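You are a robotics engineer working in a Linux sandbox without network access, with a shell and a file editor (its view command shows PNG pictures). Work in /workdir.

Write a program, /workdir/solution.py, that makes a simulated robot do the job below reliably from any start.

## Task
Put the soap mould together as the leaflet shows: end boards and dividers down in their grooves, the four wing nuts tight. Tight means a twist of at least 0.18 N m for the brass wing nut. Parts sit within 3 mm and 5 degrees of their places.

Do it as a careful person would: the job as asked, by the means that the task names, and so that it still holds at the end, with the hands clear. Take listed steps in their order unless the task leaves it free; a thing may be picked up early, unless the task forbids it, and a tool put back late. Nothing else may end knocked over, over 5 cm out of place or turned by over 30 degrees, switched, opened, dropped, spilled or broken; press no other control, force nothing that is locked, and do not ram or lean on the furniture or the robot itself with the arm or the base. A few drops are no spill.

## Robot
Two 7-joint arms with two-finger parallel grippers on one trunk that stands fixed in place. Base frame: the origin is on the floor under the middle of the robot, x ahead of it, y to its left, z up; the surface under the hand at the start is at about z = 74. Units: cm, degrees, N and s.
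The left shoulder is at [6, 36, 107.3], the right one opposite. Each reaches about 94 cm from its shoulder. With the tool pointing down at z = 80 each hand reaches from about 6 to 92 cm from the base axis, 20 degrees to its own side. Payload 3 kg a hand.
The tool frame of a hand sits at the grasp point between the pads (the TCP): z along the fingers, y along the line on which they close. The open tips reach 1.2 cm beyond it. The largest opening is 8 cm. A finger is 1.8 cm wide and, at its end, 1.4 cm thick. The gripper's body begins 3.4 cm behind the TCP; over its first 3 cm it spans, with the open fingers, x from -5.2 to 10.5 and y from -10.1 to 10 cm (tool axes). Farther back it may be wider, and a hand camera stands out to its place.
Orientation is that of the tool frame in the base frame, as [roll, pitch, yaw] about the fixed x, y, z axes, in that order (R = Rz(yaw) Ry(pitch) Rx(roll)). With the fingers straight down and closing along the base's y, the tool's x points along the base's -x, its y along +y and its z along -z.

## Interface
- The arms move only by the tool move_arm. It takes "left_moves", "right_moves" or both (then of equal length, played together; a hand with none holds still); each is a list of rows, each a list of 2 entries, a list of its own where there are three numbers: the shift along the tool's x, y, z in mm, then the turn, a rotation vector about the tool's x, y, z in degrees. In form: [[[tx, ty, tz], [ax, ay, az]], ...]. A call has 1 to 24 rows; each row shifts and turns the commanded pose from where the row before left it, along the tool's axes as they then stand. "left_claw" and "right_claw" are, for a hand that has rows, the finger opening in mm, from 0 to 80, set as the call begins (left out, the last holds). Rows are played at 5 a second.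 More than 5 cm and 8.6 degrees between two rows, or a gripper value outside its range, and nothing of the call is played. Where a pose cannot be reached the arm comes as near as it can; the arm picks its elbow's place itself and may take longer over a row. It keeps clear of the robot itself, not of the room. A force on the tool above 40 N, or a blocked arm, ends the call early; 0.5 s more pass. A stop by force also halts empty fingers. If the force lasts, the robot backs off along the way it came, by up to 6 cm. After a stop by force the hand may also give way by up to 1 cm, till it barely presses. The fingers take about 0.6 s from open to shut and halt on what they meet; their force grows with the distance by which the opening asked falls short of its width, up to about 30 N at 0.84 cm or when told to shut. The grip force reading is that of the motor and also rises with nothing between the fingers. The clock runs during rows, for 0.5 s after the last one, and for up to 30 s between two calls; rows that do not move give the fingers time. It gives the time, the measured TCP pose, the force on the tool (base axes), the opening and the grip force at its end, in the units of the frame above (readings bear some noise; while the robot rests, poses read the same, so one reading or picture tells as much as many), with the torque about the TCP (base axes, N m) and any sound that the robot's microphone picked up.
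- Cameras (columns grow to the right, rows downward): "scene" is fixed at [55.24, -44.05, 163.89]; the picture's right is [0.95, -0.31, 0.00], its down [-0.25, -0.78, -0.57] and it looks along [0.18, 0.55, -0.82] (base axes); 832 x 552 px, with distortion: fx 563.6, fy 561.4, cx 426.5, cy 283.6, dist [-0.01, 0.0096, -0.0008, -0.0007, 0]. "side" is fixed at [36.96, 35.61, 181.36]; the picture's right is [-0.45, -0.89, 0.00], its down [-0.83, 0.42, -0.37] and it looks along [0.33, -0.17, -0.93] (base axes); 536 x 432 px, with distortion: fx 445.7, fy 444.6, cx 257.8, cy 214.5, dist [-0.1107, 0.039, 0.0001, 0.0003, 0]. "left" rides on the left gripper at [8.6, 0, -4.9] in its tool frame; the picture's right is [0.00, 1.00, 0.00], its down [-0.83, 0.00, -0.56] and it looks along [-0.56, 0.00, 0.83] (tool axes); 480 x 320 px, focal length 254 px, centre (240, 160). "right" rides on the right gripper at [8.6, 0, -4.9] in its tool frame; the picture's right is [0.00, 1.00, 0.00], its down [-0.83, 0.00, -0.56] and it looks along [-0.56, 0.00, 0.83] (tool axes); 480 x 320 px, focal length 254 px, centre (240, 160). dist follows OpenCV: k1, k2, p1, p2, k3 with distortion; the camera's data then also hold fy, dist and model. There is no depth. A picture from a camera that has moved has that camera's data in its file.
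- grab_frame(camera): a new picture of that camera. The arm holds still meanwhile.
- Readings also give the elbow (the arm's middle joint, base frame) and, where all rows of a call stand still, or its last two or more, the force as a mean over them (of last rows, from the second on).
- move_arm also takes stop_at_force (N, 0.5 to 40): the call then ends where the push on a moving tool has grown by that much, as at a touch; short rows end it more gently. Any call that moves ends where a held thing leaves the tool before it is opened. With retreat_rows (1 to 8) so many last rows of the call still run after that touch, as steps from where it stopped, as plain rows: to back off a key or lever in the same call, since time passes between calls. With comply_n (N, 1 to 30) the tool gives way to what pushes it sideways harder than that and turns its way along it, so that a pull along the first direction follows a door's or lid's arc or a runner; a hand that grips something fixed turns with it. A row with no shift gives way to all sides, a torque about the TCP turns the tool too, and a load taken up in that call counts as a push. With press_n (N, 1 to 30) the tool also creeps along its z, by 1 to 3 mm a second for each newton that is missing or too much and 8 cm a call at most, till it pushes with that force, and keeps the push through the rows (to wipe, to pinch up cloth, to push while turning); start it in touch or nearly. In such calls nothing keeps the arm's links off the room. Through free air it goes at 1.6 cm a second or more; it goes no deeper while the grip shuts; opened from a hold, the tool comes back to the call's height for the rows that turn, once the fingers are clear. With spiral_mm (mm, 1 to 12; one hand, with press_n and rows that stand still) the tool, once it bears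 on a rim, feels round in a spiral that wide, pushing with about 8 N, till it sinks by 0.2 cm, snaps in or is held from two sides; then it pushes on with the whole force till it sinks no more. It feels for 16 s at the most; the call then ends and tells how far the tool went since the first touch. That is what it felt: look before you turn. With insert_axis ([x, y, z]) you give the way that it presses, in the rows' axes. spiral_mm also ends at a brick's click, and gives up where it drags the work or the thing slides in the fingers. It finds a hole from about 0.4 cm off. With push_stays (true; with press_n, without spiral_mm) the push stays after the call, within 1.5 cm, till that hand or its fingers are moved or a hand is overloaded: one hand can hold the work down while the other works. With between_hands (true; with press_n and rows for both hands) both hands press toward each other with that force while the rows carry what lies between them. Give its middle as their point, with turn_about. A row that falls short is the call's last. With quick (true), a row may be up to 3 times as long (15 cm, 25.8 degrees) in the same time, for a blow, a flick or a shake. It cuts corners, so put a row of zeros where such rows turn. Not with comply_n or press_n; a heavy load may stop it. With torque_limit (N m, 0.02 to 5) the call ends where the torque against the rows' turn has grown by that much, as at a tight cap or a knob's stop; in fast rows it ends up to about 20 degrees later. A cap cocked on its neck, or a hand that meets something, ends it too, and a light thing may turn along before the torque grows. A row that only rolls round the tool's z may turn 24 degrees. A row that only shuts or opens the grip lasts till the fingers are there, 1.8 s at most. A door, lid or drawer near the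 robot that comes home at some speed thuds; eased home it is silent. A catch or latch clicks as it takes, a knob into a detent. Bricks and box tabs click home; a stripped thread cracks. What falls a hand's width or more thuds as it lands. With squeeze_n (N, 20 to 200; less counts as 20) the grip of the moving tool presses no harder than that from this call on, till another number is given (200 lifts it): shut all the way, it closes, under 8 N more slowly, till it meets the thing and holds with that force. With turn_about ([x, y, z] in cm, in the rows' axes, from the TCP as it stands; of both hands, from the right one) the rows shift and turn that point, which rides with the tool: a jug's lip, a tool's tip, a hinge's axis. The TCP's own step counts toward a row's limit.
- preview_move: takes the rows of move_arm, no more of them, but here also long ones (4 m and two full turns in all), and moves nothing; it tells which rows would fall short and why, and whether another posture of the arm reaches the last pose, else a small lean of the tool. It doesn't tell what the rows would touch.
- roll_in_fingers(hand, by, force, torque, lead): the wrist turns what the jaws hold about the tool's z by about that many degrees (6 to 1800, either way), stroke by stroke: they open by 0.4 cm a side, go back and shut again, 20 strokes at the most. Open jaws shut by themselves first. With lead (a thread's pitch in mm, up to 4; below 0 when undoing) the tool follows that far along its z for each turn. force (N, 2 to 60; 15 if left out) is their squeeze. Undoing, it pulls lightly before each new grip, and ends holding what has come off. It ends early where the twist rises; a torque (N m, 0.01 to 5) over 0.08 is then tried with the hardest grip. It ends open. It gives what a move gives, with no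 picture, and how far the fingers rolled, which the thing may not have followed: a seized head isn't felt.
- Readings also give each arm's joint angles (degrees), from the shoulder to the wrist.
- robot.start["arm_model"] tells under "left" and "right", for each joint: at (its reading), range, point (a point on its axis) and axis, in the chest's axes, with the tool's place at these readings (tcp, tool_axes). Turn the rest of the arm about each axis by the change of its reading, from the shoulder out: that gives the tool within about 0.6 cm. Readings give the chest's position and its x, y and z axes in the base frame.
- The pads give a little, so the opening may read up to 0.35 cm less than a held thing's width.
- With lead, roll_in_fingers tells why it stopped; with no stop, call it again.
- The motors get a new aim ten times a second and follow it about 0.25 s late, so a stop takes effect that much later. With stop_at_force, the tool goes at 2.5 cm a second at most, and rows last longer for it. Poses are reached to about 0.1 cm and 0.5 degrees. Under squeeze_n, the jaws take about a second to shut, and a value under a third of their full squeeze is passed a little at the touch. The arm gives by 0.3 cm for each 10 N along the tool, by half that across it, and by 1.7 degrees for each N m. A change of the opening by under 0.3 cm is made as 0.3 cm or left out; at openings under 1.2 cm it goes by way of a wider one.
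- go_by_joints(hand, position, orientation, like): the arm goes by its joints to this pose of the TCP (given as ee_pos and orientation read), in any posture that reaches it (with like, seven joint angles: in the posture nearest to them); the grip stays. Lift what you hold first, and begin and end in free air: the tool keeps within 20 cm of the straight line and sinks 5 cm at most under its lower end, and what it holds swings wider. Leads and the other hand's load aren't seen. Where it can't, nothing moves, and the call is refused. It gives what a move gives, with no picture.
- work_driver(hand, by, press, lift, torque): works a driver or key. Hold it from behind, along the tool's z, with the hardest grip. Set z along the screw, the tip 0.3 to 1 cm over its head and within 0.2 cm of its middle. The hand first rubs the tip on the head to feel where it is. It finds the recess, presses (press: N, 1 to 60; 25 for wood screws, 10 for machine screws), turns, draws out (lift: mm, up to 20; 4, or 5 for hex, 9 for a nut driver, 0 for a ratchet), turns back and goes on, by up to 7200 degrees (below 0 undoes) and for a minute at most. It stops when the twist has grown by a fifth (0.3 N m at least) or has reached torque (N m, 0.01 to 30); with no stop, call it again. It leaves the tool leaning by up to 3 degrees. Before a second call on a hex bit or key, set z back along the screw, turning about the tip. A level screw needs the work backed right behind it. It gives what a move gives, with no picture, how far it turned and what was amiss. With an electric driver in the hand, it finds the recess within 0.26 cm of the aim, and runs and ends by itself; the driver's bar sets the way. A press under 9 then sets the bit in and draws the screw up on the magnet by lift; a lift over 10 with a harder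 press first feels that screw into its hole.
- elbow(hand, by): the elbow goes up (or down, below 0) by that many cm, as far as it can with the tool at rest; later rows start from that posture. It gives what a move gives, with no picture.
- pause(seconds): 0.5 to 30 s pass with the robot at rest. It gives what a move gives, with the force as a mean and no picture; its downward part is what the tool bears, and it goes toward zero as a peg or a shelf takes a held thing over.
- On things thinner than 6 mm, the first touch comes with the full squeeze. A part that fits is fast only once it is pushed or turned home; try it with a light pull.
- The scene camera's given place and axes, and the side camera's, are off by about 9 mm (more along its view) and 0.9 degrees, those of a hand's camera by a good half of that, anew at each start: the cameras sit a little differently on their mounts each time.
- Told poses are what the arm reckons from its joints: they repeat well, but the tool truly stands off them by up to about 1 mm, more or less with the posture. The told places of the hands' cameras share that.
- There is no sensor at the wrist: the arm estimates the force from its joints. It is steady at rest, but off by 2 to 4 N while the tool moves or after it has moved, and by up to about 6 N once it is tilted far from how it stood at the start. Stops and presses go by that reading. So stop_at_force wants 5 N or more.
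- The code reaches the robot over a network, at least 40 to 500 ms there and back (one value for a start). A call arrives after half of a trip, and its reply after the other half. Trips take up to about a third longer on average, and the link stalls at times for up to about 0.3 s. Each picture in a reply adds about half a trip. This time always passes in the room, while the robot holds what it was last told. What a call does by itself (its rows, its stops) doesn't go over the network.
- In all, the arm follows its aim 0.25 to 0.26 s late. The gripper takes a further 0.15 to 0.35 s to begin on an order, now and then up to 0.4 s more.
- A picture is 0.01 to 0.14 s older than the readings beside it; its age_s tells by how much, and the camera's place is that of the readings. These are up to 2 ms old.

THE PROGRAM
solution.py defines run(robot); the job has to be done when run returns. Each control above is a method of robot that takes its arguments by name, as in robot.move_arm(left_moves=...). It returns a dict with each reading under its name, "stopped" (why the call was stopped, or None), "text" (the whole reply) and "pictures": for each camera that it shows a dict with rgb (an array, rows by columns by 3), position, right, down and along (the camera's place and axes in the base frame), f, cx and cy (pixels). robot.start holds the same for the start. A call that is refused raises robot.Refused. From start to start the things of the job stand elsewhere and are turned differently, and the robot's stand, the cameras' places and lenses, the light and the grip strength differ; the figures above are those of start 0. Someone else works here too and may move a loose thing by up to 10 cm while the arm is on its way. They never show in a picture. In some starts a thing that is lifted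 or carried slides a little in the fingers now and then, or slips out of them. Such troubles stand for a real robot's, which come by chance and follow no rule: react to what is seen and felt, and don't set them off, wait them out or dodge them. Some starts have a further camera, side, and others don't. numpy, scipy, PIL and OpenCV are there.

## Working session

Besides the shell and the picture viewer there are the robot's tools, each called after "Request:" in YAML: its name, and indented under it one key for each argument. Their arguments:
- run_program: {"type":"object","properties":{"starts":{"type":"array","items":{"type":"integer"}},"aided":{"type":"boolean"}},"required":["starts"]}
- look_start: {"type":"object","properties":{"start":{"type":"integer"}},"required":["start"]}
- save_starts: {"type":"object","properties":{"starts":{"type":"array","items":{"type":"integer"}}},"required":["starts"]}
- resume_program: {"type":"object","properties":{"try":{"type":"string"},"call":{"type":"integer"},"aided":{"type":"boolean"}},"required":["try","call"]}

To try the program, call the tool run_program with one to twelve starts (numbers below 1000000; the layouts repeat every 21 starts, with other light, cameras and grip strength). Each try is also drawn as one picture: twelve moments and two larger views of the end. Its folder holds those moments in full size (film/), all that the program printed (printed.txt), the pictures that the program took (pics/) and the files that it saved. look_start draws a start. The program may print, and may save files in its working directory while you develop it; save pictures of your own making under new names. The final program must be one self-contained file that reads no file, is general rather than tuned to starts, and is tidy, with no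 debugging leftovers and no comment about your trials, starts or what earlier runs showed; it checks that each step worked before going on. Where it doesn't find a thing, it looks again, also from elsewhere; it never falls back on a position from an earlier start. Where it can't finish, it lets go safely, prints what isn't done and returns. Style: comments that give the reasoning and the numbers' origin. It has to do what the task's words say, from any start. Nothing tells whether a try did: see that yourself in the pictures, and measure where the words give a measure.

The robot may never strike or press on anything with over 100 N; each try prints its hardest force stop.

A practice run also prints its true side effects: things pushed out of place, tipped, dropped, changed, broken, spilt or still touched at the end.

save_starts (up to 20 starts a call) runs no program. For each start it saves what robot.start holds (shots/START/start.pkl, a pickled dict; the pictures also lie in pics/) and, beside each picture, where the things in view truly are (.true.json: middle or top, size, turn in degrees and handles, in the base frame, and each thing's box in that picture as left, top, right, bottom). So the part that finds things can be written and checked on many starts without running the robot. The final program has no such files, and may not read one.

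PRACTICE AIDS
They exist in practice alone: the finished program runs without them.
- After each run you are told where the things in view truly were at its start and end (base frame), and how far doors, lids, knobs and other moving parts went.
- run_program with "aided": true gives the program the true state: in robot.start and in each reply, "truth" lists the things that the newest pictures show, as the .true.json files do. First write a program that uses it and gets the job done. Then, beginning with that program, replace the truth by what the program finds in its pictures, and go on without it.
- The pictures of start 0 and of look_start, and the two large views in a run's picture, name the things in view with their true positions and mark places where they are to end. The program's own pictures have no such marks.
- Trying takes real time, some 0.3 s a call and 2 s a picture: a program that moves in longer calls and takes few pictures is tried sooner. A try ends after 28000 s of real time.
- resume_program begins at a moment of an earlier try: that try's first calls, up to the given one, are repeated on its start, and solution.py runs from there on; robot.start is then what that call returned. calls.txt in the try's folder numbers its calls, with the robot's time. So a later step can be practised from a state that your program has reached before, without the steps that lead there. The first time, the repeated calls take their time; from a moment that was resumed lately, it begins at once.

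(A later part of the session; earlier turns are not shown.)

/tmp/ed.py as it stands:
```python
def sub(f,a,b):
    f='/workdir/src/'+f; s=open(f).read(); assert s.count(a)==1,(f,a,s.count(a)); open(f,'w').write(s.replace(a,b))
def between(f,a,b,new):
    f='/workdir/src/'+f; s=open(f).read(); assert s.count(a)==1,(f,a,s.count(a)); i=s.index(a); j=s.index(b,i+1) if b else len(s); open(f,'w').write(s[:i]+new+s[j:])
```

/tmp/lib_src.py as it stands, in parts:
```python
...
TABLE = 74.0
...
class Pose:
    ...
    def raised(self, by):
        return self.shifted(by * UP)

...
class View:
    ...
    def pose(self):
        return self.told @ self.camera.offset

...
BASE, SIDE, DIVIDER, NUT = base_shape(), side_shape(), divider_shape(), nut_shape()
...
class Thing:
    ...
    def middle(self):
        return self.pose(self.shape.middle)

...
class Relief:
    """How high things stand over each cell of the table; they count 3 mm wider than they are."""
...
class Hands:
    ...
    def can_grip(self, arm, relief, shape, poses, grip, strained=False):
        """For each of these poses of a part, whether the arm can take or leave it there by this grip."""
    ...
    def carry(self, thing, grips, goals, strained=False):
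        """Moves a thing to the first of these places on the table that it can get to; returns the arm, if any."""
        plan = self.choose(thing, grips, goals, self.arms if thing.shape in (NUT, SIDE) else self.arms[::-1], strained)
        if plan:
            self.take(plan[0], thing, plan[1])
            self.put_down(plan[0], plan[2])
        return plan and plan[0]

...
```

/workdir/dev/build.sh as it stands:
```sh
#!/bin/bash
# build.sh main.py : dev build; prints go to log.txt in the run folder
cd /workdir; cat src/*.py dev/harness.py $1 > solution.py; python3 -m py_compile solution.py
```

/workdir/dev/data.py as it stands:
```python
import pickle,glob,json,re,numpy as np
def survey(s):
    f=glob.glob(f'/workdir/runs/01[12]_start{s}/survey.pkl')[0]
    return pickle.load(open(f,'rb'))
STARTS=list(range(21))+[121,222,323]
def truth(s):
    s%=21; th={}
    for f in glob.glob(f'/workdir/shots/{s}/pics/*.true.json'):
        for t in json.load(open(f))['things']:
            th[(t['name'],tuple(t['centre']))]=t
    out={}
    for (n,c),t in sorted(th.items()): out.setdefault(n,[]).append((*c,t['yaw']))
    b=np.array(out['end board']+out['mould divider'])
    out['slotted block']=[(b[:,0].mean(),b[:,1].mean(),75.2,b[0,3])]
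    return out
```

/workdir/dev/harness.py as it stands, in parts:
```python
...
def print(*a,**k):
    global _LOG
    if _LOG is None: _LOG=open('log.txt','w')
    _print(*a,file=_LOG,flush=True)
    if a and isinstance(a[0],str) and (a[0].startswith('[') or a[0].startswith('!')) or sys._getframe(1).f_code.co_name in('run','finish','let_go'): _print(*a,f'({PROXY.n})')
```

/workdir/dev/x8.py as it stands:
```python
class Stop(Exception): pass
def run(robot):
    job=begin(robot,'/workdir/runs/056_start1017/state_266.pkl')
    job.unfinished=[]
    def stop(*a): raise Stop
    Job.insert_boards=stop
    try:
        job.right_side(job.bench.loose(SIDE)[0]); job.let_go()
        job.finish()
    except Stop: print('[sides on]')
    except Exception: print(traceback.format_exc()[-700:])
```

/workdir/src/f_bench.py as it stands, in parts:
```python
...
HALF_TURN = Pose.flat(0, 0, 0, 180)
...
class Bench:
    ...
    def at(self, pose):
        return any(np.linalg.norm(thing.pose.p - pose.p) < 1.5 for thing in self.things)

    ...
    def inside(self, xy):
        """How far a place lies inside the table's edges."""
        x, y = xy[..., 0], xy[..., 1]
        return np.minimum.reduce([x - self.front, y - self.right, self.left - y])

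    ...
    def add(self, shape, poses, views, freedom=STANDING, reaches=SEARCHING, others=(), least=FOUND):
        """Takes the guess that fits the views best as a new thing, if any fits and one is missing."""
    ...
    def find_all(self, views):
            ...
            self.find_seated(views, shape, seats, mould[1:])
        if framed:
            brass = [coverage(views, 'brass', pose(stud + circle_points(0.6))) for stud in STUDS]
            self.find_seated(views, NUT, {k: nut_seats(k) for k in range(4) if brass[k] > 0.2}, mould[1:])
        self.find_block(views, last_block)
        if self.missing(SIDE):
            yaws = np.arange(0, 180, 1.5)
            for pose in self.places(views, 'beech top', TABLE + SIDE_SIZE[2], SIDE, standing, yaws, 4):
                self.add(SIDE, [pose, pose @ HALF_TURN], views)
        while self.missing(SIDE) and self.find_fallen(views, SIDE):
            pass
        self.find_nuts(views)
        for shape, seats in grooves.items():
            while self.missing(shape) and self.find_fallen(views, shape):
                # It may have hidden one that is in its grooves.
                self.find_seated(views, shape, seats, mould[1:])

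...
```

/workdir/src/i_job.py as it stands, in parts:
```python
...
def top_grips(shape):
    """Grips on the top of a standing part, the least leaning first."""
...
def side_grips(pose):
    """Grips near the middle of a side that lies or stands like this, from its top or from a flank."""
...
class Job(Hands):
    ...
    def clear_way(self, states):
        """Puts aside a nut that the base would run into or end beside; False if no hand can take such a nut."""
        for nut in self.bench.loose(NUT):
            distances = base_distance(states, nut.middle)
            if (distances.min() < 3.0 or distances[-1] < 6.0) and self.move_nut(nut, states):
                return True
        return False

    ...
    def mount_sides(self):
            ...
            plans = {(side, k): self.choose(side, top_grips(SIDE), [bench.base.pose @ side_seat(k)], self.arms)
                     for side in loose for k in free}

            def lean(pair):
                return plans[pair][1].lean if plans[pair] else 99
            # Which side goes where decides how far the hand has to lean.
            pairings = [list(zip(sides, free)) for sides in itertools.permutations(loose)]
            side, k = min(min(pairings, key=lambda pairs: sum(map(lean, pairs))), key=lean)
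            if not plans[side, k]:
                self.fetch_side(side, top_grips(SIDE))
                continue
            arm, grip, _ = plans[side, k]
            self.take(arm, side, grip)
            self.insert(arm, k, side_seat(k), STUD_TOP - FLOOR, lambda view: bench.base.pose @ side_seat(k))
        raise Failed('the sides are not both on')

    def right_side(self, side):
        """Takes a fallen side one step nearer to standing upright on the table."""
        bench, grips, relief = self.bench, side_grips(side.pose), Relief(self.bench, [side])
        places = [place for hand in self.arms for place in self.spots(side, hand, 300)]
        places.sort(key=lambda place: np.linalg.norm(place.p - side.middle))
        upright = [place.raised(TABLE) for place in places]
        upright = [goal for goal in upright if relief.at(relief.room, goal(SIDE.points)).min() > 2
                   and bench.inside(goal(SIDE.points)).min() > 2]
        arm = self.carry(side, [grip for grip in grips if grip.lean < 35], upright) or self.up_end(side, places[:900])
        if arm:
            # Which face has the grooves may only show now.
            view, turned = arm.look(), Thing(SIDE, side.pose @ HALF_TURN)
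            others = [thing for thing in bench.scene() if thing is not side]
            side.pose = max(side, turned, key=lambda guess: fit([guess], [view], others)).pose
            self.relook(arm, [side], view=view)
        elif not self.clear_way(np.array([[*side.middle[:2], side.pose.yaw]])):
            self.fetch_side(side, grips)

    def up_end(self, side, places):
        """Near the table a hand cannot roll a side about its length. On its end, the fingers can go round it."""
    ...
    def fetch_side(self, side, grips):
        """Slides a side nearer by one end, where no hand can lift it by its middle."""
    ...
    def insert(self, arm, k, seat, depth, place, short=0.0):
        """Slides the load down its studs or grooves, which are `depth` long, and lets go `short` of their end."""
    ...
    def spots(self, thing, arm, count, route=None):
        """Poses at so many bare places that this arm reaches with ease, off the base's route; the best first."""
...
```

```bash
cd /workdir; cat dev/harness.py; cat src/d_shapes.py; cat /tmp/t1.py
```

```text
# ================= dev harness
import pickle,sys,os,time,io
np.set_printoptions(precision=2,suppress=True,linewidth=200)
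class Proxy:
    def __init__(s,robot,n=0): s.r=robot; s.n=n; s.start=robot.start; s.Refused=robot.Refused; s.clock=0; s.truth={}
    def __getattr__(s,k):
        f=getattr(s.r,k)
        def g(**kw):
            s.n+=1; out=f(**kw); s.clock=out.get('clock',s.clock); s.last=out
            if k=='move_arm': s.lastmove=out
            return out
        return g
SHAPES=dict(BASE=BASE,SIDE=SIDE,END=END,DIVIDER=DIVIDER,NUT=NUT,BLOCK=BLOCK)
class Pk(pickle.Pickler):
    def persistent_id(s,o):
        if isinstance(o,Proxy): return 'robot'
        if isinstance(o,Shape): return [k for k,v in SHAPES.items() if v is o][0]
        if isinstance(o,type) and globals().get(o.__name__) is o and o.__module__==__name__: return 'class:'+o.__name__
        if isinstance(o,Grid): return 'grid:%r'%o.cell
class Un(pickle.Unpickler):
    def persistent_load(s,i):
        if i=='robot': return PROXY
        if i.startswith('class:'): return globals()[i[6:]]
        if i.startswith('grid:'): return Grid(float(i[5:]))
        return SHAPES[i]
def dump(o,f):
    with open(f,'wb') as fh: Pk(fh).dump(o)
def load(f): return Un(open(f,'rb')).load()
def checkpoint(job,tag=''):
    dump((job,PROXY.n),f'state_{PROXY.n}.pkl'); print(f'[checkpoint {PROXY.n} t={PROXY.clock}] {tag}')
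def begin(robot,state=None):
    global PROXY
    PROXY=Proxy(robot)
    if state:
        job,PROXY.n=load(state); return job
    return Job(PROXY)
import traceback
VERBOSE=True; OVERLAY=True; DUMP=True
def pstr(p): return f'{p.p} r{turn_vector(p.R if p.R[2,2]>-0.3 else p.R@np.diag([-1.,1,-1]))}'
_play=Arm.play
def play(self,poses,claw=None,**o):
    ok=_play(self,poses,claw,**o)
    if VERBOSE: print(f'{PROXY.n} t{PROXY.clock} {self.name[0]} {sys._getframe(1).f_code.co_name}<{sys._getframe(2).f_code.co_name} n{len(poses)} p{self.pose.p} e{self.pose.p-poses[-1].p} F{self.force} Tz{self.torque[2]} o{self.opening} q{self.joints.round().astype(int).tolist()}'.replace(', ',',')+(f' STOP {self.stopped[:70]}' if self.stopped else '')+''.join(' SOUND '+l for l in PROXY.lastmove['text'].split('\n') if 'sound' in l.lower() or 'hear' in l.lower()))
    if ok and self.pose.distance(poses[-1])>0.7: print('SHORT',self.joints,PROXY.lastmove['text'][:700])
    return ok
Arm.play=play
_fit=fit
def fit(things,views,scene,freedom=STANDING,reaches=TRACKING):
    if len(views)==1 and DUMP:
        v=views[0]; v2=object.__new__(View); v2.__dict__={k:x for k,x in v.__dict__.items() if k not in('colours','materials','clear','dbg')}
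        v2.rgb=None; blob=io.BytesIO(); Pk(blob).dump((things,v2,scene,freedom,reaches))
        if not hasattr(v,'saved'): v.saved=PROXY.n; v.count=0; cv2.imwrite(f'v_{v.saved:04d}.png',v.rgb[...,::-1])
        open(f'v_{v.saved:04d}_{v.count}.pkl','wb').write(blob.getvalue()); v.count+=1
    before=things[0].pose; sh=_fit(things,views,scene,freedom,reaches); t=things[0]
    if len(views)==1:
        if VERBOSE: print(f'    fit {t.shape.name}{"+%d"%(len(things)-1) if len(things)>1 else ""} {"held" if t.holder else ""} share {sh:.2f} {pstr(t.pose)} d{t.pose.p-before.p} {turn_vector(t.pose.R@before.R.T)}')
        if OVERLAY:
            v=views[0]
            if not hasattr(v,'dbg'): v.dbg=cv2.resize(v.rgb,None,fx=2,fy=2,interpolation=cv2.INTER_CUBIC); v.num=PROXY.n
            for th in things:
                i,o,g=edge_offsets(v,th,[x for x in scene if x not in things]+things,0.2)
                for p,oo in zip(v.project(th.seen_from(v)(th.shape.points[i])),o):
                    cv2.circle(v.dbg,tuple(np.round((p+.5)*2-.5).astype(int)),1,(0,255,0) if abs(oo)<1.5 else (255,0,255),-1)
            cv2.imwrite(f'fit_{v.num:04d}.jpg',v.dbg[...,::-1])
    return sh
_find_all=Bench.find_all
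def find_all(self,views):
    strip=[]
    for v in views:
        v2=object.__new__(View); v2.__dict__={k:x for k,x in v.__dict__.items() if k not in('colours','materials','clear','dbg')}; strip.append(v2)
    dump((strip,self),f'survey_{PROXY.n}.pkl'); t0=time.process_time()
    try: _find_all(self,views)
    finally: print(f'survey {PROXY.n} took {time.process_time()-t0:.1f}',[(t.shape.name,t.seat,t.middle.round(1).tolist()) for t in self.things])
Bench.find_all=find_all
def _wrap(name):
    f=getattr(Job,name)
    def g(self,*a,**k):
        print(f'== {name} {PROXY.n} t={PROXY.clock}',[x.shape.name if isinstance(x,Thing) else x.name if isinstance(x,(Arm,Shape)) else x for x in a if isinstance(x,(Thing,Arm,int,Shape))])
        if name in('mount_sides','insert_boards','fit_nuts','survey') and PROXY.n>5: dump((self,PROXY.n),f'state_{PROXY.n}.pkl')
        return f(self,*a,**k)
    setattr(Job,name,g)
for _n in 'right_side fetch_side move_board insert_board make_room survey slide find_mould mount_sides insert_boards fit_nuts take insert move_nut start_thread screw_down let_go'.split(): _wrap(_n)
_print=print; _LOG=None
def print(*a,**k):
    global _LOG
    if _LOG is None: _LOG=open('log.txt','w')
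    _print(*a,file=_LOG,flush=True)
    if a and isinstance(a[0],str) and (a[0].startswith('[') or a[0].startswith('!')) or sys._getframe(1).f_code.co_name in('run','finish','let_go'): _print(*a,f'({PROXY.n})')


# ---------------------------------------------------------------- models of the parts
# A look is [red, green, blue, is brass], of a top face and of a flank: medians over
# white-balanced pictures, with the table at 1. Steel mirrors too much to have one.
TABLE_LOOK = np.array([1.0, 1.0, 1.0, 0.0])
BEECH = ([1.65, 1.26, 0.86, 0], [0.83, 0.59, 0.36, 0])
WALNUT = ([0.65, 0.44, 0.34, 0], [0.28, 0.18, 0.13, 0])
WHITE = ([1.95, 1.84, 1.77, 0], [0.81, 0.75, 0.71, 0])
HOLE = ([0.26, 0.15, 0.05, 0],) * 2
BRASS = ([0.94, 0.63, 0.19, 1],) * 2
STEEL = ([np.nan] * 4,) * 2


def rectangle(x0, x1, y0, y1):
    return np.array([[x0, y0], [x1, y0], [x1, y1], [x0, y1]])


def circle(x, y, radius, corners=12):
    angle = np.arange(corners) * 2 * np.pi / corners
    return np.c_[x + radius * np.cos(angle), y + radius * np.sin(angle)]


def patch(corner, first, second, spacing):
    """Points over a parallelogram."""
    u, v = (np.linspace(0, 1, int(np.linalg.norm(side) / spacing) + 2) for side in (first, second))
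    return (np.array(corner) + u[:, None, None] * first + v[:, None] * second).reshape(-1, 3)


def prism(outline, low, high, axis=2, upper=None):
    """The two rings of corners of an outline that is drawn out along an axis."""
    upper = outline if upper is None else upper
    return np.array([np.insert(np.array(ring, float), axis, level, 1)
                     for ring, level in ((outline, low), (upper, high))])


def box(size):
    return prism(rectangle(-size[0] / 2, size[0] / 2, -size[1] / 2, size[1] / 2), 0, size[2])


class Shape:
    """Convex solids with their looks, and points along the edges that a picture may show."""

    def __init__(self, name, solids, outlines, spacing=0.3):
        self.name = name
        self.corners = [rings.reshape(-1, 3) for rings, _ in solids]
        self.planes = [np.unique(ConvexHull(c).equations.round(6), axis=0) for c in self.corners]
        self.looks = [np.array(look, float) for _, look in solids]
        every = np.concatenate(self.corners)
        self.low, self.high = every.min(0), every.max(0)
        self.middle = (self.low + self.high) / 2
        points, tangents = [], []
        for lower, upper in outlines:
            starts = np.concatenate([lower, upper, lower])
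            ends = np.concatenate([np.roll(lower, 1, 0), np.roll(upper, 1, 0), upper])
            for a, b in zip(starts, ends):
                length = np.linalg.norm(b - a)
                # Long edges get fewer points a cm, so that the short ones count too.
                count = int(np.ceil(np.sqrt(length * 0.5) / spacing)) if length > 0.1 else 0
                points += [a + (b - a) * (k + 1) / (count + 1) for k in range(count)]
                tangents += [(b - a) / length] * count
        self.points, self.tangents = np.array(points), np.array(tangents)


def base_shape():
    studs = [(prism(circle(x, y, STUD_RADIUS, 8), 0, STUD_HEIGHT), STEEL)
             for x in (-STUD_X, STUD_X) for y in (-STUD_Y, STUD_Y)]
    # It stands on 2 mm feet, and its bevelled edges show 1 mm inside its faces.
    slab = box(BASE_SIZE)
    slab[:, :, 2] = [[0.3], [BASE_SIZE[2] - 0.1]]
    return Shape('base', [(slab, WALNUT)] + studs, [slab], 0.15)


def side_shape():
    """Grooves on its +y face."""
    length, width, height = SIDE_SIZE
    face, back = width / 2, width / 2 - GROOVE_DEPTH
    walls = [x + s * w / 2 for x, w in zip(GROOVE_X, GROOVE_WIDTH) for s in (-1, 1)]
    lands = np.reshape([-length / 2] + walls + [length / 2], (-1, 2))
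    # The plain face is cut in four, so that a close-up has enough points on its edges.
    outline = [(x, -face) for x in np.linspace(length / 2, -length / 2, 5)]
    for x0, x1 in lands:
        outline += [(x0, back), (x0, face), (x1, face), (x1, back)]
    del outline[5], outline[-1]
    solids = [rectangle(-length / 2, length / 2, -face, back)] + [rectangle(*x, back - 0.01, face) for x in lands]
    holes = [prism(circle(x, 0, HOLE_RADIUS), height - 0.01, height + 0.002) for x in (-STUD_X, STUD_X)]
    return Shape('side', [(prism(s, 0, height), BEECH) for s in solids] + [(hole, HOLE) for hole in holes],
                 [prism(outline, 0, height)] + holes)


def divider_shape():
    thickness, width, height = DIVIDER_SIZE
    half, tab, top = width / 2, TAB_WIDTH / 2, height + TAB_HEIGHT
    outline = [(-half, 0), (half, 0), (half, height), (tab, height),
               (tab, top), (-tab, top), (-tab, height), (-half, height)]
    slabs = [prism(o, -thickness / 2, thickness / 2, 0)
             for o in (rectangle(-half, half, 0, height), rectangle(-tab, tab, height - 0.01, top), outline)]
    return Shape('divider', [(slab, WHITE) for slab in slabs[:2]], slabs[2:], 0.15)


def nut_shape():
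    wing = np.array([(0.7, 0.25), (1.4, 0.65), (1.9, 1.4), (1.75, 1.9), (1.4, 2.05), (1.0, 1.9), (0.62, 1.0)])
    solids = [prism(circle(0, 0, 0.8, 16), 0, 1.0, upper=circle(0, 0, 0.63, 16))]
    solids += [prism(wing * [side, 1], -0.17, 0.17, 1) for side in (1, -1)]
    return Shape('wing nut', [(solid, BRASS) for solid in solids], solids, 0.2)


BASE, SIDE, DIVIDER, NUT = base_shape(), side_shape(), divider_shape(), nut_shape()
END = Shape('end board', [(box(END_SIZE), BEECH)], [box(END_SIZE)], 0.15)
BLOCK = Shape('slotted block', [(box(BLOCK_SIZE), WALNUT)], [box(BLOCK_SIZE)], 0.15)
BOARDS = (END, DIVIDER, DIVIDER, DIVIDER, DIVIDER, END)


def lying_nut(x, y, yaw, rest=NUT_RESTS[0]):
    """A nut on its side; x, y is under its middle."""
    lean, roll, height = rest
    R = turn([0, 0, yaw]) @ turn([lean, 0, 0]) @ turn([0, 0, roll])
    return Pose(np.array([x, y, TABLE + height]) - R @ [0, 0, 1.05], R)


class Thing:
    """A part and where it is: in the base frame, or in the tool frame of the hand that holds it."""

    def __init__(self, shape, pose):
        self.shape, self.pose = shape, pose
        self.holder = None  # the name of the hand that holds it
        self.seat = None  # the number of its place in the mould, once it is there
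        self.racked = False  # whether it stands in a slot of the block

    def seen_from(self, view):
        return view.tool @ self.pose if self.holder else self.pose

    def solids(self):
        return [self.pose(corners) for corners in self.shape.corners]

    @property
    def middle(self):
        return self.pose(self.shape.middle)

    @property
    def on_end(self):
        return self.shape is SIDE and not self.holder and abs(self.pose.R[2, 0]) > 0.9


def place_together(things, pose):
    """Gives the first thing this pose; the others keep their places on it."""
    change = pose @ things[0].pose.inverse()
    for thing in things:
        thing.pose = change @ thing.pose


def cast(origin, rays, placed):
    """How far each ray gets among the (shape, pose) pairs, and the look of what it meets."""
    depth = np.where(rays[:, 2] < -1e-3, (TABLE - origin[2]) / np.minimum(rays[:, 2], -1e-3), 1e3)
    look = np.tile(TABLE_LOOK, (len(rays), 1))
    for shape, pose in placed:
        start, local = pose.inverse()(origin), rays @ pose.R + 1e-9
        slabs = (np.array([shape.low, shape.high])[:, None] - start) / local
        near = np.flatnonzero(slabs.min(0).max(1) < slabs.max(0).min(1))
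        for planes, looks in zip(shape.planes, shape.looks) if len(near) else ():
            slope = local[near] @ planes[:, :3].T
            at = -(planes[:, :3] @ start + planes[:, 3]) / slope
            entries = np.where(slope < 0, at, -np.inf)
            entry = entries.max(1)
            hit = (entry > 0) & (entry < np.where(slope > 0, at, np.inf).min(1)) & (entry < depth[near])
            upward = np.clip(planes[entries[hit].argmax(1), :3] @ pose.R[2], 0, 1)[:, None]
            depth[near[hit]], look[near[hit]] = entry[hit], upward * looks[0] + (1 - upward) * looks[1]
    return depth, look
import io,contextlib
class D2(Dry):
    def take(s,arm,thing,grip):
        t=thing.pose@grip.pose; q,st=arm.kinematics.solve([t])
        print('  take',arm.name,grip.pose.p,grip.width,'lean',t.tool_lean[:2].round(),q[0].round(),st.round()); s.th=thing; s.g=grip; arm.look=lambda:None
    def put_down(s,arm,goal):
        q,st=arm.kinematics.solve([goal@s.g.pose]); print('  put',goal(SIDE.middle),'lean',(goal@s.g.pose).tool_lean[:2].round(),q[0].round(),st.round()); s.th.pose=goal
    def relook(s,*a,**k): pass
    def clear_way(s,*a): print('  clear_way'); return False
    def fetch_side(s,*a): print('  fetch')
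import lib; lib.fit=lambda *a:0
cases=[('050_start1015',93),('050_start1017',219),('050_start1015',187),('056_start1017',266),('057_start1017',329),('057_start1017',617)]
f='/tmp/fallen_benches.pkl'
for r,n in cases:
    lib.fit=fit
    views,b=load(f'/workdir/runs/{r}/survey_{n}.pkl')
    with contextlib.redirect_stdout(io.StringIO()): b.find_all(views)
    lib.fit=lambda *a:0
    j=D2(b)
    side=[x for x in b.loose(SIDE) if x.pose.lean>6][0]; print(r,side.middle,side.pose.R[2].round(2))
    for _ in range(3):
        if side.pose.lean>6: t0=time.time(); j.right_side(side); print('  ',round(time.time()-t0,1))
```

```bash
cd /workdir; grep -h "add side" runs/0[3-5]*/log.txt | python3 -c "
import sys,re
import numpy as np
v=[]
for l in sys.stdin:
    m=re.findall(r'\[([^\]]*)\]',l)
    p=np.array(m[0].split(),float); s=np.array(m[1].split(),float)
    if len(s)==2 and abs(p[2]-76.6)<0.1: v.append(s.max())
v=np.array(v); print(len(v)); print(np.histogram(v,np.arange(0,1.05,0.05)))
"; cat src/e_find.py | sed -n 120,218p; cat dev/lib.py | head -80
```

```text
145
(array([ 0,  1, 21,  0,  1,  1,  1,  0,  0,  0,  0,  0,  0,  2,  0,  3, 16,
       58, 39,  2]), array([0.  , 0.05, 0.1 , 0.15, 0.2 , 0.25, 0.3 , 0.35, 0.4 , 0.45, 0.5 ,
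       0.55, 0.6 , 0.65, 0.7 , 0.75, 0.8 , 0.85, 0.9 , 0.95, 1.  ]))

def edge_offsets(view, thing, scene, reach):
    """Where the picture shows the model's edges, within `reach` cm of where they are expected.

    Returns the edge points that should show, their offsets in pixels (nan if none
    was found) and how each offset grows as its point shifts in the base frame.
    """
    camera, pose = view.pose, thing.seen_from(view)
    points = pose(thing.shape.points)
    pixels, depth = view.project(points), camera.inverse()(points)[:, 2]
    along = view.project(points + 0.01 * thing.shape.tangents @ pose.R.T) - pixels
    column, row = np.clip(np.round(pixels).astype(int), 0, view.size - 1).T
    index = np.flatnonzero((depth > 3) & (pixels > 3).all(1) & (pixels < view.size - 4).all(1)
                           & view.clear[row, column] & (np.linalg.norm(along, axis=1) * depth > 0.002 * view.f))
    pixels, depth, along = pixels[index], depth[index], unit(along[index])
    across = along[:, ::-1] * [-1, 1]

    # An edge counts if nothing hides it and the models promise a clean step in colour across it.
    beside = view.rays(pixels + np.array([-1.5, -0.2, 0.2, 1.5])[:, None, None] * across) @ camera.R.T
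    met, looks = cast(camera.p, beside.reshape(-1, 3), [(t.shape, t.seen_from(view)) for t in scene])
    met, looks = met.reshape(4, -1)[1:3] - depth, looks.reshape(4, -1, 4)
    step, wide = looks[2] - looks[1], looks[3] - looks[0]
    size, cue = np.linalg.norm(step[:, :3], axis=1), unit(step[:, :3])
    # Brass is dull or dazzling by turns; its cue is the yellow beyond that of the background.
    brass = np.abs(step[:, 3]) > 0.5
    red, green, blue, _ = np.where(step[:, 3:] > 0, looks[1], looks[2]).T
    cue[brass] = (step[:, 3:] * np.c_[(blue - green) / red, np.ones_like(red), -np.ones_like(red)])[brass]
    size[brass] = 0.25
    # The hand's shadow changes the looks of what it holds, and a side on its end stands
    # against the room, so there any step will do.
    shaded = bool(thing.holder) and thing.shape is not NUT or thing.on_end
    useful = ((met.max(0) > -0.15) & (met.min(0) > -0.6) & (met.min(0) < 0.6)
              & (brass | (size > (0.15 if shaded else 0.6))) & (np.linalg.norm(step - wide, axis=1) < 0.5 * size))
    index, pixels, depth, along, across, size, cue = (
        a[useful] for a in (index, pixels, depth, along, across, size, cue))
    if not len(index):
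        return index, np.zeros(0), np.zeros((0, 3))

    span = np.clip(reach * view.f / depth, 2.5, 30)
    shifts = np.arange(-int(2 * span.max()) - 6, int(2 * span.max()) + 7) / 2
    line = pixels[:, None] + shifts[:, None] * across[:, None]
    profile = sum(cv2.remap(view.colours, np.float32(line + k * along[:, None]), None, cv2.INTER_CUBIC,
                            borderMode=cv2.BORDER_REPLICATE) for k in (-1, 0, 1)) / 3
    slope = 2 * ndimage.gaussian_filter1d(profile, 1.8, axis=1, order=1)
    slope = np.linalg.norm(slope, axis=2) if shaded else np.einsum('nkc,nc->nk', slope, cue)
    # Blur spreads a step over 3 to 5 pixels; a slope of a third of that still counts.
    least = 0.025 if shaded else 0.08 * size[:, None]
    is_peak = (slope == ndimage.maximum_filter1d(slope, 3, axis=1)) & (slope > least)
    merit = is_peak * slope * np.clip(1 - (shifts / span[:, None]) ** 2, 0, 1)
    rows, peak = np.arange(len(index)), np.clip(merit.argmax(1), 1, len(shifts) - 2)
    offsets = shifts[peak] + vertex(*(slope[rows, peak + k] for k in (-1, 0, 1))) / 2
    offsets[merit.max(1) <= 0] = np.nan
    sight = view.rays(pixels)[:, :2]
    growth = np.c_[across, -(across * sight).sum(1)] * (view.f / depth)[:, None]
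    return index, offsets, growth @ camera.R.T


# How far a thing may be off in x, y, z and about these axes, in the frame that its pose is given in.
STANDING = (1.0, 1.0, 0.05, 0.0, 0.0, 6.0)
SEATED = (0.2, 0.2, 0.3, 0.5, 0.5, 3.0)
ANYHOW = (1.0, 1.0, 1.0, 15.0, 15.0, 15.0)
IN_SLOT = (0.5, 0.5, 0.05, 0.5, 0.5, 2.0)
SEARCHING, TRACKING = (1.5, 0.8, 0.4, 0.2), (0.5, 0.25, 0.15)


def fit(things, views, scene, freedom=STANDING, reaches=TRACKING):
    """Moves the things, as one, till their edges meet those in the views.

    Returns the share of the expected edge points that are then met.
    """
    first = things[0]
    scene = [t for t in scene if t not in things] + things
    scale = np.r_[freedom[:3], np.radians(freedom[3:])]
    moved, share = np.zeros(6), 0.0
    for reach in reaches:
        # A held thing pivots between the pads.
        pivot = np.zeros(3) if first.holder else first.middle
        rows, offsets = [], []
        for view, thing in itertools.product(views, things):
            index, offset, growth = edge_offsets(view, thing, scene, reach)
            growth = growth @ view.tool.R if first.holder else growth
            rows.append(np.c_[growth, np.cross(thing.pose(thing.shape.points[index]) - pivot, growth)])
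            offsets.append(offset)
        rows, offsets = np.concatenate(rows), np.concatenate(offsets)
        found = np.isfinite(offsets)
        if found.sum() < 8:
            return 0.0
        J, offsets, step = rows[found] * scale, offsets[found], np.zeros(6)
        for tolerance in np.geomspace(max(1.0, np.median(np.abs(offsets)) * 2), 0.7, 6):
            weight = 1 / (1 + ((offsets - J @ step) / tolerance) ** 2)
            step = np.linalg.solve(J.T @ (weight[:, None] * J) + np.eye(6), J.T @ (weight * offsets) - moved)
        moved += step
        R = turn(np.degrees((step * scale)[3:]))
        for thing in things:
            thing.pose = Pose(pivot + (step * scale)[:3] - R @ pivot, R) @ thing.pose
        # An edge is met within a pixel and a half, or within a mm where that is more.
        slack = np.maximum(1.5, 0.1 * np.linalg.norm(rows[found, :3], axis=1))
        share = (np.abs(offsets - J @ step) < slack).sum() / max(len(found), 20)
    return share
import glob,sys,time,pickle
sys.path.insert(0,'/workdir/dev')
_src=''.join(open(f).read() for f in sorted(glob.glob('/workdir/src/*.py')))
open('/tmp/lib_src.py','w').write(_src)
exec(compile(_src,'/tmp/lib_src.py','exec'))
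from data import *
np.set_printoptions(precision=3,suppress=True,linewidth=160)
from PIL import Image
cals=pickle.load(open('/workdir/dev/cals.pkl','rb'))
def cam(s,h):
    c=Camera(); p,R,w=cals[s,h]; c.offset=Pose(p,R); c.white=w; c.seated=True; return c
def sviews(s):
    d=survey(s); out=[]
    for h in('left','right'):
        c=cam(s,h); out+=[View(p,c,o) for p,o in d[h]]
    return out
def true_things(s):
    T=truth(s); o=[]
    x,y,z,a=T['mould base'][0]; o.append(Thing(BASE,Pose.flat(x,y,TABLE,a)))
    for x,y,z,a in T['mould side']: o.append(Thing(SIDE,Pose.flat(x,y,TABLE,a)))
    x,y,z,a=T['slotted block'][0]; o.append(Thing(BLOCK,Pose.flat(x,y,TABLE,a)))
    for x,y,z,a in T['end board']: o.append(Thing(END,Pose.flat(x,y,TABLE+.8,a)))
    for x,y,z,a in T['mould divider']: o.append(Thing(DIVIDER,Pose.flat(x,y,TABLE+.8,a)))
    for x,y,z,a in T['brass wing nut']: o.append(Thing(NUT,lying_nut(x,y,a)))
    return o
class FakeArm:
    def __init__(s,name):
        d=survey(0)['start']; s.name=name; s.load=None
        s.kinematics=Kinematics(d['arm_model'][name],Pose(d['chest position'],np.array(d['chest axes']).T))
def true_bench(s):
    import os
    f=f'/tmp/table_{s}.pkl'; b=Bench()
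    if not os.path.exists(f):
        b.find_table(sviews(s)); pickle.dump((b.front,b.right,b.left,b.backdrop),open(f,'wb'))
    b.front,b.right,b.left,b.backdrop=pickle.load(open(f,'rb'))
    b.things=true_things(s)
    return b
def draw(b,extra=(),scale=4):
    g=b.fine; im=np.full((int(66*scale),int(150*scale),3),120,np.uint8)
    P=lambda p:np.round((np.array([88-p[...,1],112-p[...,0]]).T)*scale).astype(np.int32)
    bd=cv2.resize(np.uint8((b.backdrop>74.1)|(b.inside(g.xy)<=0))[::-1,::-1],im.shape[1::-1]); im[bd>0]=60
    for pts,col in extra: cv2.polylines(im,[P(np.array(pts))],True,col,1)
    for t in b.things:
        for so in t.solids(): cv2.fillConvexPoly(im,cv2.convexHull(P(so)),{'base':(90,50,40),'side':(230,180,120),'wing nut':(255,230,0),'slotted block':(70,40,30)}.get(t.shape.name,(255,255,255)))
    return im
SHAPES=dict(BASE=BASE,SIDE=SIDE,END=END,DIVIDER=DIVIDER,NUT=NUT,BLOCK=BLOCK)
class Un(pickle.Unpickler):
    def persistent_load(s,i):
        if i=='robot': return None
        if i.startswith('class:'): return globals()[i[6:]]
        if i.startswith('grid:'): return Grid(float(i[5:]))
        return SHAPES[i]
def load(f): return Un(open(f,'rb')).load()
def replay(run,n,k=0):
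    things,v,scene,freedom,reaches=load(f'/workdir/runs/{run}/v_{n:04d}_{k}.pkl')
    v.rgb=cv2.imread(f'/workdir/runs/{run}/v_{n:04d}.png')[...,::-1].copy()
    return things,v,scene,freedom,reaches
def overlay(v,things,scene,z=3,reach=0.2):
    im=cv2.resize(v.rgb,None,fx=z,fy=z,interpolation=cv2.INTER_CUBIC)
    for th in things:
        i,o,g=edge_offsets(v,th,[x for x in scene if x not in things]+things,reach)
        for p,oo in zip(v.project(th.seen_from(v)(th.shape.points[i])),o):
            cv2.circle(im,tuple(np.round((p+.5)*z-.5).astype(int)),1,(0,255,0) if abs(oo)<1.5 else (255,0,255),-1)
    return im
def pstr(p): return f'{p.p} r{turn_vector(p.R if p.R[2,2]>-0.3 else p.R@np.diag([-1.,1,-1]))}'
class Dry(Job):
    """Plans without a robot."""
    def __init__(s,b): s.bench=b; s.arms=s.left,s.right=[FakeArm('left'),FakeArm('right')]; s.tight=set(); s.unfinished=[]
def assemble(b,x,y,yaw,boards=True):
    b.base.pose=standing(x,y,yaw)
    for k,t in enumerate(b.all(SIDE)): t.seat=k; t.pose=b.base.pose@side_seat(k)
    if boards:
        for k,t in list(zip((0,5),b.all(END)))+list(zip((1,2,3,4),b.all(DIVIDER))): t.seat=k; t.pose=b.base.pose@board_seat(k)
    return b
```

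```bash
cd /workdir; cp -r src /tmp/src_ctx11; grep -H "add side" runs/0[3-5]*/log.txt | grep -E "0\.(6[0-9]|7[0-9])[] ]" | head -20; sed -n 1,118p src/e_find.py
```

```text
runs/031_start0/log.txt:  add side [75.05 48.76 76.6 ] [0.89 0.68]
runs/031_start0/log.txt:  add side [71.65 65.23 76.62] [0.75 0.8 ]
runs/031_start0/log.txt:  add side [75.07 48.76 76.61] [0.9  0.68]
runs/031_start0/log.txt:  add side [71.67 65.24 76.62] [0.74 0.8 ]
runs/031_start0/log.txt:  add side [60.77  9.09 78.32] [0.89]
runs/031_start0/log.txt:  add side [60.76  9.09 78.31] [0.88]
runs/031_start0/log.txt:  add side [60.76  9.09 78.31] [0.88]
runs/031_start0/log.txt:  add side [60.77  9.1  78.33] [0.89]
runs/031_start0/log.txt:  add side [60.77  9.09 78.31] [0.87]
runs/031_start2/log.txt:  add side [79.21 53.54 76.58] [0.92 0.69]
runs/031_start2/log.txt:  add side [70.47 42.89 76.58] [0.89 0.74]
runs/031_start3/log.txt:  add side [74.17 33.95 76.58] [0.64 0.91]
runs/031_start3/log.txt:  add side [74.16 33.94 76.57] [0.64 0.92]
runs/031_start3/log.txt:  add side [74.16 33.95 76.57] [0.65 0.92]
runs/031_start4/log.txt:  add side [70.07 41.33 76.58] [0.88 0.66]
runs/031_start4/log.txt:  add side [61.11 -0.66 78.33] [0.9]
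runs/032_start18/log.txt:  add side [82.29 67.1  76.62] [0.72 0.9 ]
runs/032_start18/log.txt:  add side [71.29 51.91 76.59] [0.68 0.9 ]
runs/032_start3/log.txt:  add side [72.5  26.52 76.59] [0.87 0.71]
runs/032_start3/log.txt:  add side [74.17 33.95 76.58] [0.64 0.91]


# ---------------------------------------------------------------- finding the parts
def evidence(views, material, z, grid, hidden_by=()):
    """From -1 to 1 for each cell: do the views show that material there, at height z?"""
    points, channel = grid.points(z), MATERIALS.index(material)
    total = 0
    for view in views:
        image = np.ascontiguousarray(view.materials[..., [channel, -1]])
        for thing in hidden_by:
            for corners in thing.shape.corners:
                pixels = view.project(thing.seen_from(view)(corners))
                cv2.fillConvexPoly(image, cv2.convexHull(np.round(pixels).astype(np.int32)), (0, 0))
        total = total + view.sample(image, points)
    return np.float32((2 * total[..., 0] - total[..., 1]) / (total[..., 1] + 0.1))


def coverage(views, material, points):
    """The share of these points at which the views show that material."""
    total = sum(view.sample(view.materials[..., [MATERIALS.index(material), -1]], points[None]).sum((0, 1))
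                for view in views)
    return total[0] / (total[1] + 0.1)


def candidates(solids, place, seen, grid, band, yaws, count):
    """The best places on a map for the outline of some solids, as (score, pose); scores go up to 1.

    The material should fill the outline and be missing from a band around it.
    """
    corners = np.concatenate(solids)
    radius = int((np.linalg.norm(place(0, 0, 0)(corners)[:, :2], axis=1).max() + band) / grid.cell) + 2
    best, best_yaw = np.full(grid.shape, -np.inf), np.zeros(grid.shape)
    for yaw in yaws:
        fine = np.zeros((4 * (2 * radius + 1),) * 2, np.uint8)
        for solid in solids:
            cells = 4 * (place(0, 0, yaw)(solid)[:, 1::-1] / grid.cell + radius + 0.5) - 0.5
            cv2.fillConvexPoly(fine, cv2.convexHull(np.round(cells).astype(np.int32)), 1)
        away = cv2.distanceTransform(1 - fine, cv2.DIST_L2, 3) * grid.cell / 4
        around = np.float32((away > 0.25 * band) & (away < band))
        kernel = cv2.resize(np.float32(0.6 * fine / fine.sum() - 0.4 * around / around.sum()),
                            (2 * radius + 1,) * 2, interpolation=cv2.INTER_AREA) * 16
        score = cv2.filter2D(seen, -1, kernel, borderType=cv2.BORDER_CONSTANT)
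        best_yaw[score > best] = yaw
        best = np.maximum(best, score)
    found = []
    for _ in range(count):
        index = np.unravel_index(best.argmax(), grid.shape)
        pose = place(*grid.xy[index], best_yaw[index])
        found.append((best[index], pose))
        # The next place has to lie clear of this one.
        local = pose.inverse()(grid.points(pose(corners)[:, 2].mean()))
        best[np.linalg.norm(local - np.clip(local, corners.min(0), corners.max(0)), axis=-1) < band] = -np.inf
    return found


def resembles(colours, shape):
    """How well colours go with a board at all, and whether they are too light for anything but a divider."""
    red, green, blue = np.moveaxis(colours, -1, 0)
    light, yellow = colours.mean(-1), (green - blue) / (red + 0.1)
    if shape is not DIVIDER:
        return np.array([ramp(yellow, 0.14, 0.19) * ramp(yellow, 0.42, 0.36) * ramp(light, 0.25, 0.35)] * 2)
    grey = ramp((red - blue) / (red + blue + 0.01), 0.22, 0.16) * ramp(light, 0.25, 0.4)
    return np.array([grey, grey * ramp(light, 1.25, 1.45)])


def unexplained(views, shape, scene, points, known_ground):
    """For each of a 3D array of places, the views that show a board's colour there where the
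    scene has none, less twice those that show another colour."""
    total, flat = 0, points.reshape(len(points), -1, 3)
    for view in views:
        camera = view.pose
        rays = view.rays(np.stack(np.meshgrid(*map(np.arange, view.size)), -1)[::2, ::2]) @ camera.R.T
        depth, look = cast(camera.p, rays.reshape(-1, 3), [(thing.shape, thing.pose) for thing in scene])
        depth, look = depth.reshape(rays.shape[:2]), np.nan_to_num(look[:, :3], nan=1.9).reshape(rays.shape)
        seen = resembles(cv2.GaussianBlur(view.colours, (0, 0), 0.8)[::2, ::2], shape)
        new = (seen * (1 - resembles(look, shape))).max(0) * known_ground(camera.p + rays * depth[..., None])
        image = np.dstack([(new - 2 * (1 - seen[0])) * view.clear[::2, ::2], depth]).astype(np.float32)
        votes, met = np.moveaxis(cv2.remap(image, np.float32(view.project(flat) / 2), None, cv2.INTER_LINEAR), -1, 0)
        ahead = (flat - camera.p) @ camera.R[:, 2]
        total = total + votes * (ahead > 3) * (ahead < met + 0.3)
    return total.reshape(points.shape[:-1])


def plate_poses(shape, votes, corner, cell, count=8):
    """The poses at which a board gathers most votes, by letting random guesses breed."""
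    rng, middle = np.random.default_rng(0), shape.middle
    # Points on its middle plane, and 6 mm beyond its edges.
    _, first, second = np.diag(shape.high - shape.low + 1.2)[np.argsort(shape.high - shape.low)]
    points = patch(middle - (first + second) / 2, first, second, 0.9)
    inner = np.any([(points @ planes[:, :3].T + planes[:, 3] < 0).all(1) for planes in shape.planes], 0)
    around = np.clip(votes, 0, None)

    def score(p, R):
        index = np.moveaxis((p[:, None] + (points - middle) @ R.transpose(0, 2, 1) - corner) / cell, -1, 0)
        return (ndimage.map_coordinates(votes, index[..., inner], order=1, cval=-4).mean(1)
                - 0.3 * ndimage.map_coordinates(around, index[..., ~inner], order=1).mean(1))
    weight = around.ravel() ** 3 + 1e-9
    drawn = rng.choice(votes.size, 20000, p=weight / weight.sum())
    p = corner + cell * np.transpose(np.unravel_index(drawn, votes.shape))
    R = Rotation.random(len(p), random_state=0).as_matrix()
    best = np.argsort(-score(p, R))[:150]
    p, R = p[best], R[best]
    for size in np.geomspace(1.0, 0.1, 24):
        steps = size * rng.normal(size=(len(p), 30, 6)) * (np.arange(30) > 0)[:, None]
        p = (p[:, None] + 0.7 * steps[..., :3]).reshape(-1, 3)
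        R = turn(14 * steps[..., 3:].reshape(-1, 3)) @ np.repeat(R, 30, 0)
        scores = score(p, R).reshape(-1, 30)
        best = scores.argmax(1) + 30 * np.arange(len(scores))
        p, R = p[best], R[best]
    poses, taken = [], []
    for k in np.argsort(-scores.max(1)):
        pose = Pose(p[k] - R[k] @ middle, R[k])
        outline = pose(np.concatenate(shape.corners))
        distinct = all(cdist(outline, other).min(1).max() > 1.2 for other in taken)
        if distinct and len(poses) < count and scores[k].max() > 0.15:
            poses.append(pose)
            taken.append(outline)
    return poses
```

```bash
cd /workdir; python3 - <<'E'
import sys; sys.path.insert(0,'/workdir/dev')
from ed import *
sub('f_bench.py',"""                self.add(SIDE, [pose, pose @ HALF_TURN], views)
""","""                # One that fits less well may rest on something, and is left to the wider search.
                self.add(SIDE, [pose, pose @ HALF_TURN], views, least=0.75)
""")
sub('i_job.py',"""            if not plans[side, k]:
                self.fetch_side(side, top_grips(SIDE))
                continue
""","""            if not plans[side, k]:
                self.right_side(side)
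                continue
""")
between('i_job.py',"    def right_side(self, side):","        if arm:\n            # Which face has","""    def right_side(self, side):
        \"\"\"Takes a side one step nearer to standing upright where the left hand can take it either way round.\"\"\"
        bench, relief, fallen = self.bench, Relief(self.bench, [side]), side.pose.lean > 6
        grips = side_grips(side.pose) if fallen else top_grips(SIDE)
        places = [place for hand in self.arms for place in self.spots(side, hand, 300)]
        places.sort(key=lambda place: np.linalg.norm(place.p - side.middle))
        goals = [place.raised(TABLE) for place in places]
        goals = [goal for goal in goals if relief.at(relief.room, goal(SIDE.points)).min() > 2
                 and bench.inside(goal(SIDE.points)).min() > 2]
        for grip in top_grips(SIDE)[:2]:
            goals = list(itertools.compress(goals, self.can_grip(self.left, relief, SIDE, goals, grip)))
        arm = self.carry(side, [grip for grip in grips if grip.lean < 45], goals)
        arm = arm or fallen and self.up_end(side, places[:900])
""")
sub('i_job.py',"        elif not self.clear_way(np.array([[*side.middle[:2], side.pose.yaw]])):","        elif not (fallen and self.clear_way(np.array([[*side.middle[:2], side.pose.yaw]]))):")
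E
sed -n 258,285p src/i_job.py; cat dev/ed.py; dev/py < /tmp/t1.py
```

```text
            self.insert(arm, k, side_seat(k), STUD_TOP - FLOOR, lambda view: bench.base.pose @ side_seat(k))
        raise Failed('the sides are not both on')

    def right_side(self, side):
        """Takes a side one step nearer to standing upright where the left hand can take it either way round."""
        bench, relief, fallen = self.bench, Relief(self.bench, [side]), side.pose.lean > 6
        grips = side_grips(side.pose) if fallen else top_grips(SIDE)
        places = [place for hand in self.arms for place in self.spots(side, hand, 300)]
        places.sort(key=lambda place: np.linalg.norm(place.p - side.middle))
        goals = [place.raised(TABLE) for place in places]
        goals = [goal for goal in goals if relief.at(relief.room, goal(SIDE.points)).min() > 2
                 and bench.inside(goal(SIDE.points)).min() > 2]
        for grip in top_grips(SIDE)[:2]:
            goals = list(itertools.compress(goals, self.can_grip(self.left, relief, SIDE, goals, grip)))
        arm = self.carry(side, [grip for grip in grips if grip.lean < 45], goals)
        arm = arm or fallen and self.up_end(side, places[:900])
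        if arm:
            # Which face has the grooves may only show now.
            view, turned = arm.look(), Thing(SIDE, side.pose @ HALF_TURN)
            others = [thing for thing in bench.scene() if thing is not side]
            side.pose = max(side, turned, key=lambda guess: fit([guess], [view], others)).pose
            self.relook(arm, [side], view=view)
        elif not (fallen and self.clear_way(np.array([[*side.middle[:2], side.pose.yaw]]))):
            self.fetch_side(side, grips)

    def up_end(self, side, places):
        """Near the table a hand cannot roll a side about its length. On its end, the fingers can go round it."""
        relief, ways = Relief(self.bench, [side]), []
def sub(f,a,b):
    f='/workdir/src/'+f; s=open(f).read(); assert s.count(a)==1,(f,a,s.count(a)); open(f,'w').write(s.replace(a,b))
def between(f,a,b,new):
    f='/workdir/src/'+f; s=open(f).read(); assert s.count(a)==1,(f,a,s.count(a)); i=s.index(a); j=s.index(b,i+1) if b else len(s); open(f,'w').write(s[:i]+new+s[j:])
050_start1015 [77.215 39.583 75.15 ] [ 0. -1. -0.]
  take left [ 2.5   -0.5    2.601] 5.2 lean [ 0. 20.] [-3. 63.  0. 64. -1. 74. -2.] [68.]
  put [64.  38.  88.4] lean [-61.  35.] [ -17.   56.    0.   74.   42.  108. -147.] [66.]
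   2.9
  take left [0.    0.    4.501] 2.4 lean [-35. -61.] [ -12.   18.    0.  137.  128.   53. -160.] [42.]
  put [64.    38.    76.601] lean [ 17. -10.] [ -2.  32.   0. 122. -50.  22. -76.] [49.]
   0.6
050_start1017 [80.775 42.098 75.196] [ 0. -1.  0.]
  take left [ 0.    -0.5    2.601] 5.2 lean [  1. -20.] [-5. 55.  0. 89.  1. 16. -2.] [62.]
  put [80.  42.  88.4] lean [ 61. -35.] [  6.  44.   0.  93. -93.  59. -46.] [60.]
   2.8
  take left [0.    0.    4.501] 2.4 lean [-30. -52.] [  -9.   37.    0.  102.  108.   35. -134.] [57.]
  put [80.    42.    76.601] lean [ 15. -26.] [  -7.   51.    0.   93.  -53.   14. -108.] [60.]
   0.6
050_start1015 [77.21  39.591 75.142] [-0.   -1.    0.01]
  take left [-2.5   -0.5    2.601] 5.2 lean [ 1. 20.] [  -3.   63.    0.   64.   -2.   74. -182.] [68.]
  put [78.  40.  88.4] lean [ 61. -35.] [  8.  45.   0.  96. -94.  61. -42.] [59.]
   3.4
  take left [0.    0.    4.501] 2.4 lean [-35. -61.] [ -10.   35.    0.  109.  122.   45. -148.] [54.]
  put [78.    40.    76.601] lean [ -0. -20.] [  -3.   47.    0.   99.    4.   13. -187.] [58.]
   0.8
056_start1017 [78.846 33.677 75.187] [ 0. -1.  0.]
  take left [ 0.    -0.5    2.601] 5.2 lean [  1. -20.] [ 1. 52.  0. 95. -7. 13. 12.] [60.]
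  put [78.  34.  88.4] lean [ 35. -61.] [   7.   36.    0.  107. -125.   43.  -32.] [55.]
   2.9
  take left [0.    0.    4.501] 2.4 lean [-52. -30.] [  -9.   39.    0.   98.   82.   55. -130.] [58.]
  put [78.    34.    76.601] lean [-26.  15.] [-5. 66.  0. 55. 25. 78. 46.] [70.]
   0.6
057_start1017 [59.913 30.164 88.414] [ 1. -0.  0.]
  take left [0.    0.5   2.601] 5.2 lean [61. 35.] [ 21.  48.   0.  84. -38. 108. -29.] [63.]
  put [62.  30.  88.4] lean [-70.   0.] [-13.  33.   0. 113.  68.  80.  34.] [53.]
   3.9
  take right [0.    0.    4.501] 2.4 lean [  0. -70.] [ 58.  64.   0.  60. -89.  53. -62.] [69.]
  put [74.    10.    76.601] lean [20. -0.] [ 31.  72.   0.  49.  22.  51. -71.] [71.]
   0.8
057_start1017 [64.373 46.259 76.059] [ 0.   -0.93  0.36]
  take left [ 0.    -1.2    2.601] 5.2 lean [35.  7.] [ -2.  41.   0. 107. -48.  51. -80.] [55.]
  put [64.  34.  88.4] lean [-52.  30.] [ -13.   46.    0.   85.   40.   97. -146.] [63.]
   3.8
  take left [0.    0.    4.501] 2.4 lean [-35. -61.] [  -7.   18.    0.  138.  134.   51. -162.] [41.]
  put [66.    36.    76.601] lean [ 17. -10.] [  0.  34.   0. 118. -46.  24. -78.] [51.]
   0.8
```

```bash
cd /workdir; dev/build.sh dev/x8.py
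```

```text
(no output)
```

Request:
resume_program:
  try: "runs/056_start1017"
  call: 266

```text
start 1017: the program ran to its end; ended at 503 s after 15 calls; force stops 0; side effects: mould side is still touched; picture: runs/059_start1017/film.png
truly, at the start (base frame, cm): mould base middle [81.7, 8.4, 77.8], turned -176.0 degrees; mould side middle [80.9, 36.8, 76.6], turned -2.0 degrees; mould side middle [71.4, 43.8, 76.6], turned 2.0 degrees; end board middle [79.8, -18.1, 77.4], turned -84.0 degrees; mould divider middle [80.2, -22.1, 78.3], turned -84.0 degrees; mould divider middle [80.6, -26.1, 78.3], turned -84.0 degrees; mould divider middle [81.0, -30.1, 78.3], turned -84.0 degrees; mould divider middle [81.4, -34.0, 78.3], turned -84.0 degrees; end board middle [81.8, -38.0, 77.4], turned -84.0 degrees; brass wing nut middle [67.8, -4.8, 74.6], turned 46.0 degrees; brass wing nut middle [84.0, 22.7, 74.6], turned 100.0 degrees; brass wing nut middle [71.4, 49.3, 74.6], turned -167.0 degrees; brass wing nut middle [61.2, 21.5, 74.6], turned -76.0 degrees; slotted block middle [80.8, -28.1, 75.2], turned -84.0 degrees
truly, at the end (base frame, cm): mould base middle [61.3, 5.3, 77.8], turned -89.0 degrees; mould side middle [70.0, 26.0, 88.7], turned -45.0 degrees; mould side middle [56.5, 5.2, 78.4], turned -89.0 degrees; end board middle [79.8, -18.1, 77.4], turned -84.0 degrees; mould divider middle [80.2, -22.1, 78.3], turned -84.0 degrees; mould divider middle [80.6, -26.1, 78.3], turned -84.0 degrees; mould divider middle [81.0, -30.1, 78.3], turned -84.0 degrees; mould divider middle [81.4, -34.0, 78.3], turned -84.0 degrees; end board middle [81.8, -38.0, 77.4], turned -84.0 degrees; brass wing nut middle [63.9, 45.6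, 74.6], turned 129.0 degrees; brass wing nut middle [75.7, 49.5, 75.0], turned 7.0 degrees; brass wing nut middle [71.4, 49.3, 74.6], turned -167.0 degrees; brass wing nut middle [59.9, 38.2, 74.6], turned -164.0 degrees; slotted block middle [80.8, -28.1, 75.2], turned -84.0 degrees
~~~~^^^^^^^^^^^^^^^^^^^^
  File "solution.py", line 1948, in up_end
    if np.linalg.norm((rest @ grip.pose).tool_lean) < 72 and (arm := self.carry(side, [grip], goals)):
                                                                     ~~~~~~~~~~^^^^^^^^^^^^^^^^^^^^^
  File "solution.py", line 1603, in carry
    self.put_down(plan[0], plan[2])
    ~~~~~~~~~~~~~^^^^^^^^^^^^^^^^^^
  File "solution.py", line 1595, in put_down
    self.lower(arm, tool, within=1.0)
    ~~~~~~~~~~^^^^^^^^^^^^^^^^^^^^^^^
  File "solution.py", line 1511, in lower
    raise Failed(f'the {arm.name} hand met something at {np.round(arm.pose.p, 1)}')
<run_path>.Failed: the left hand met something at [70.1 25.6 89.6]
 (281)
```

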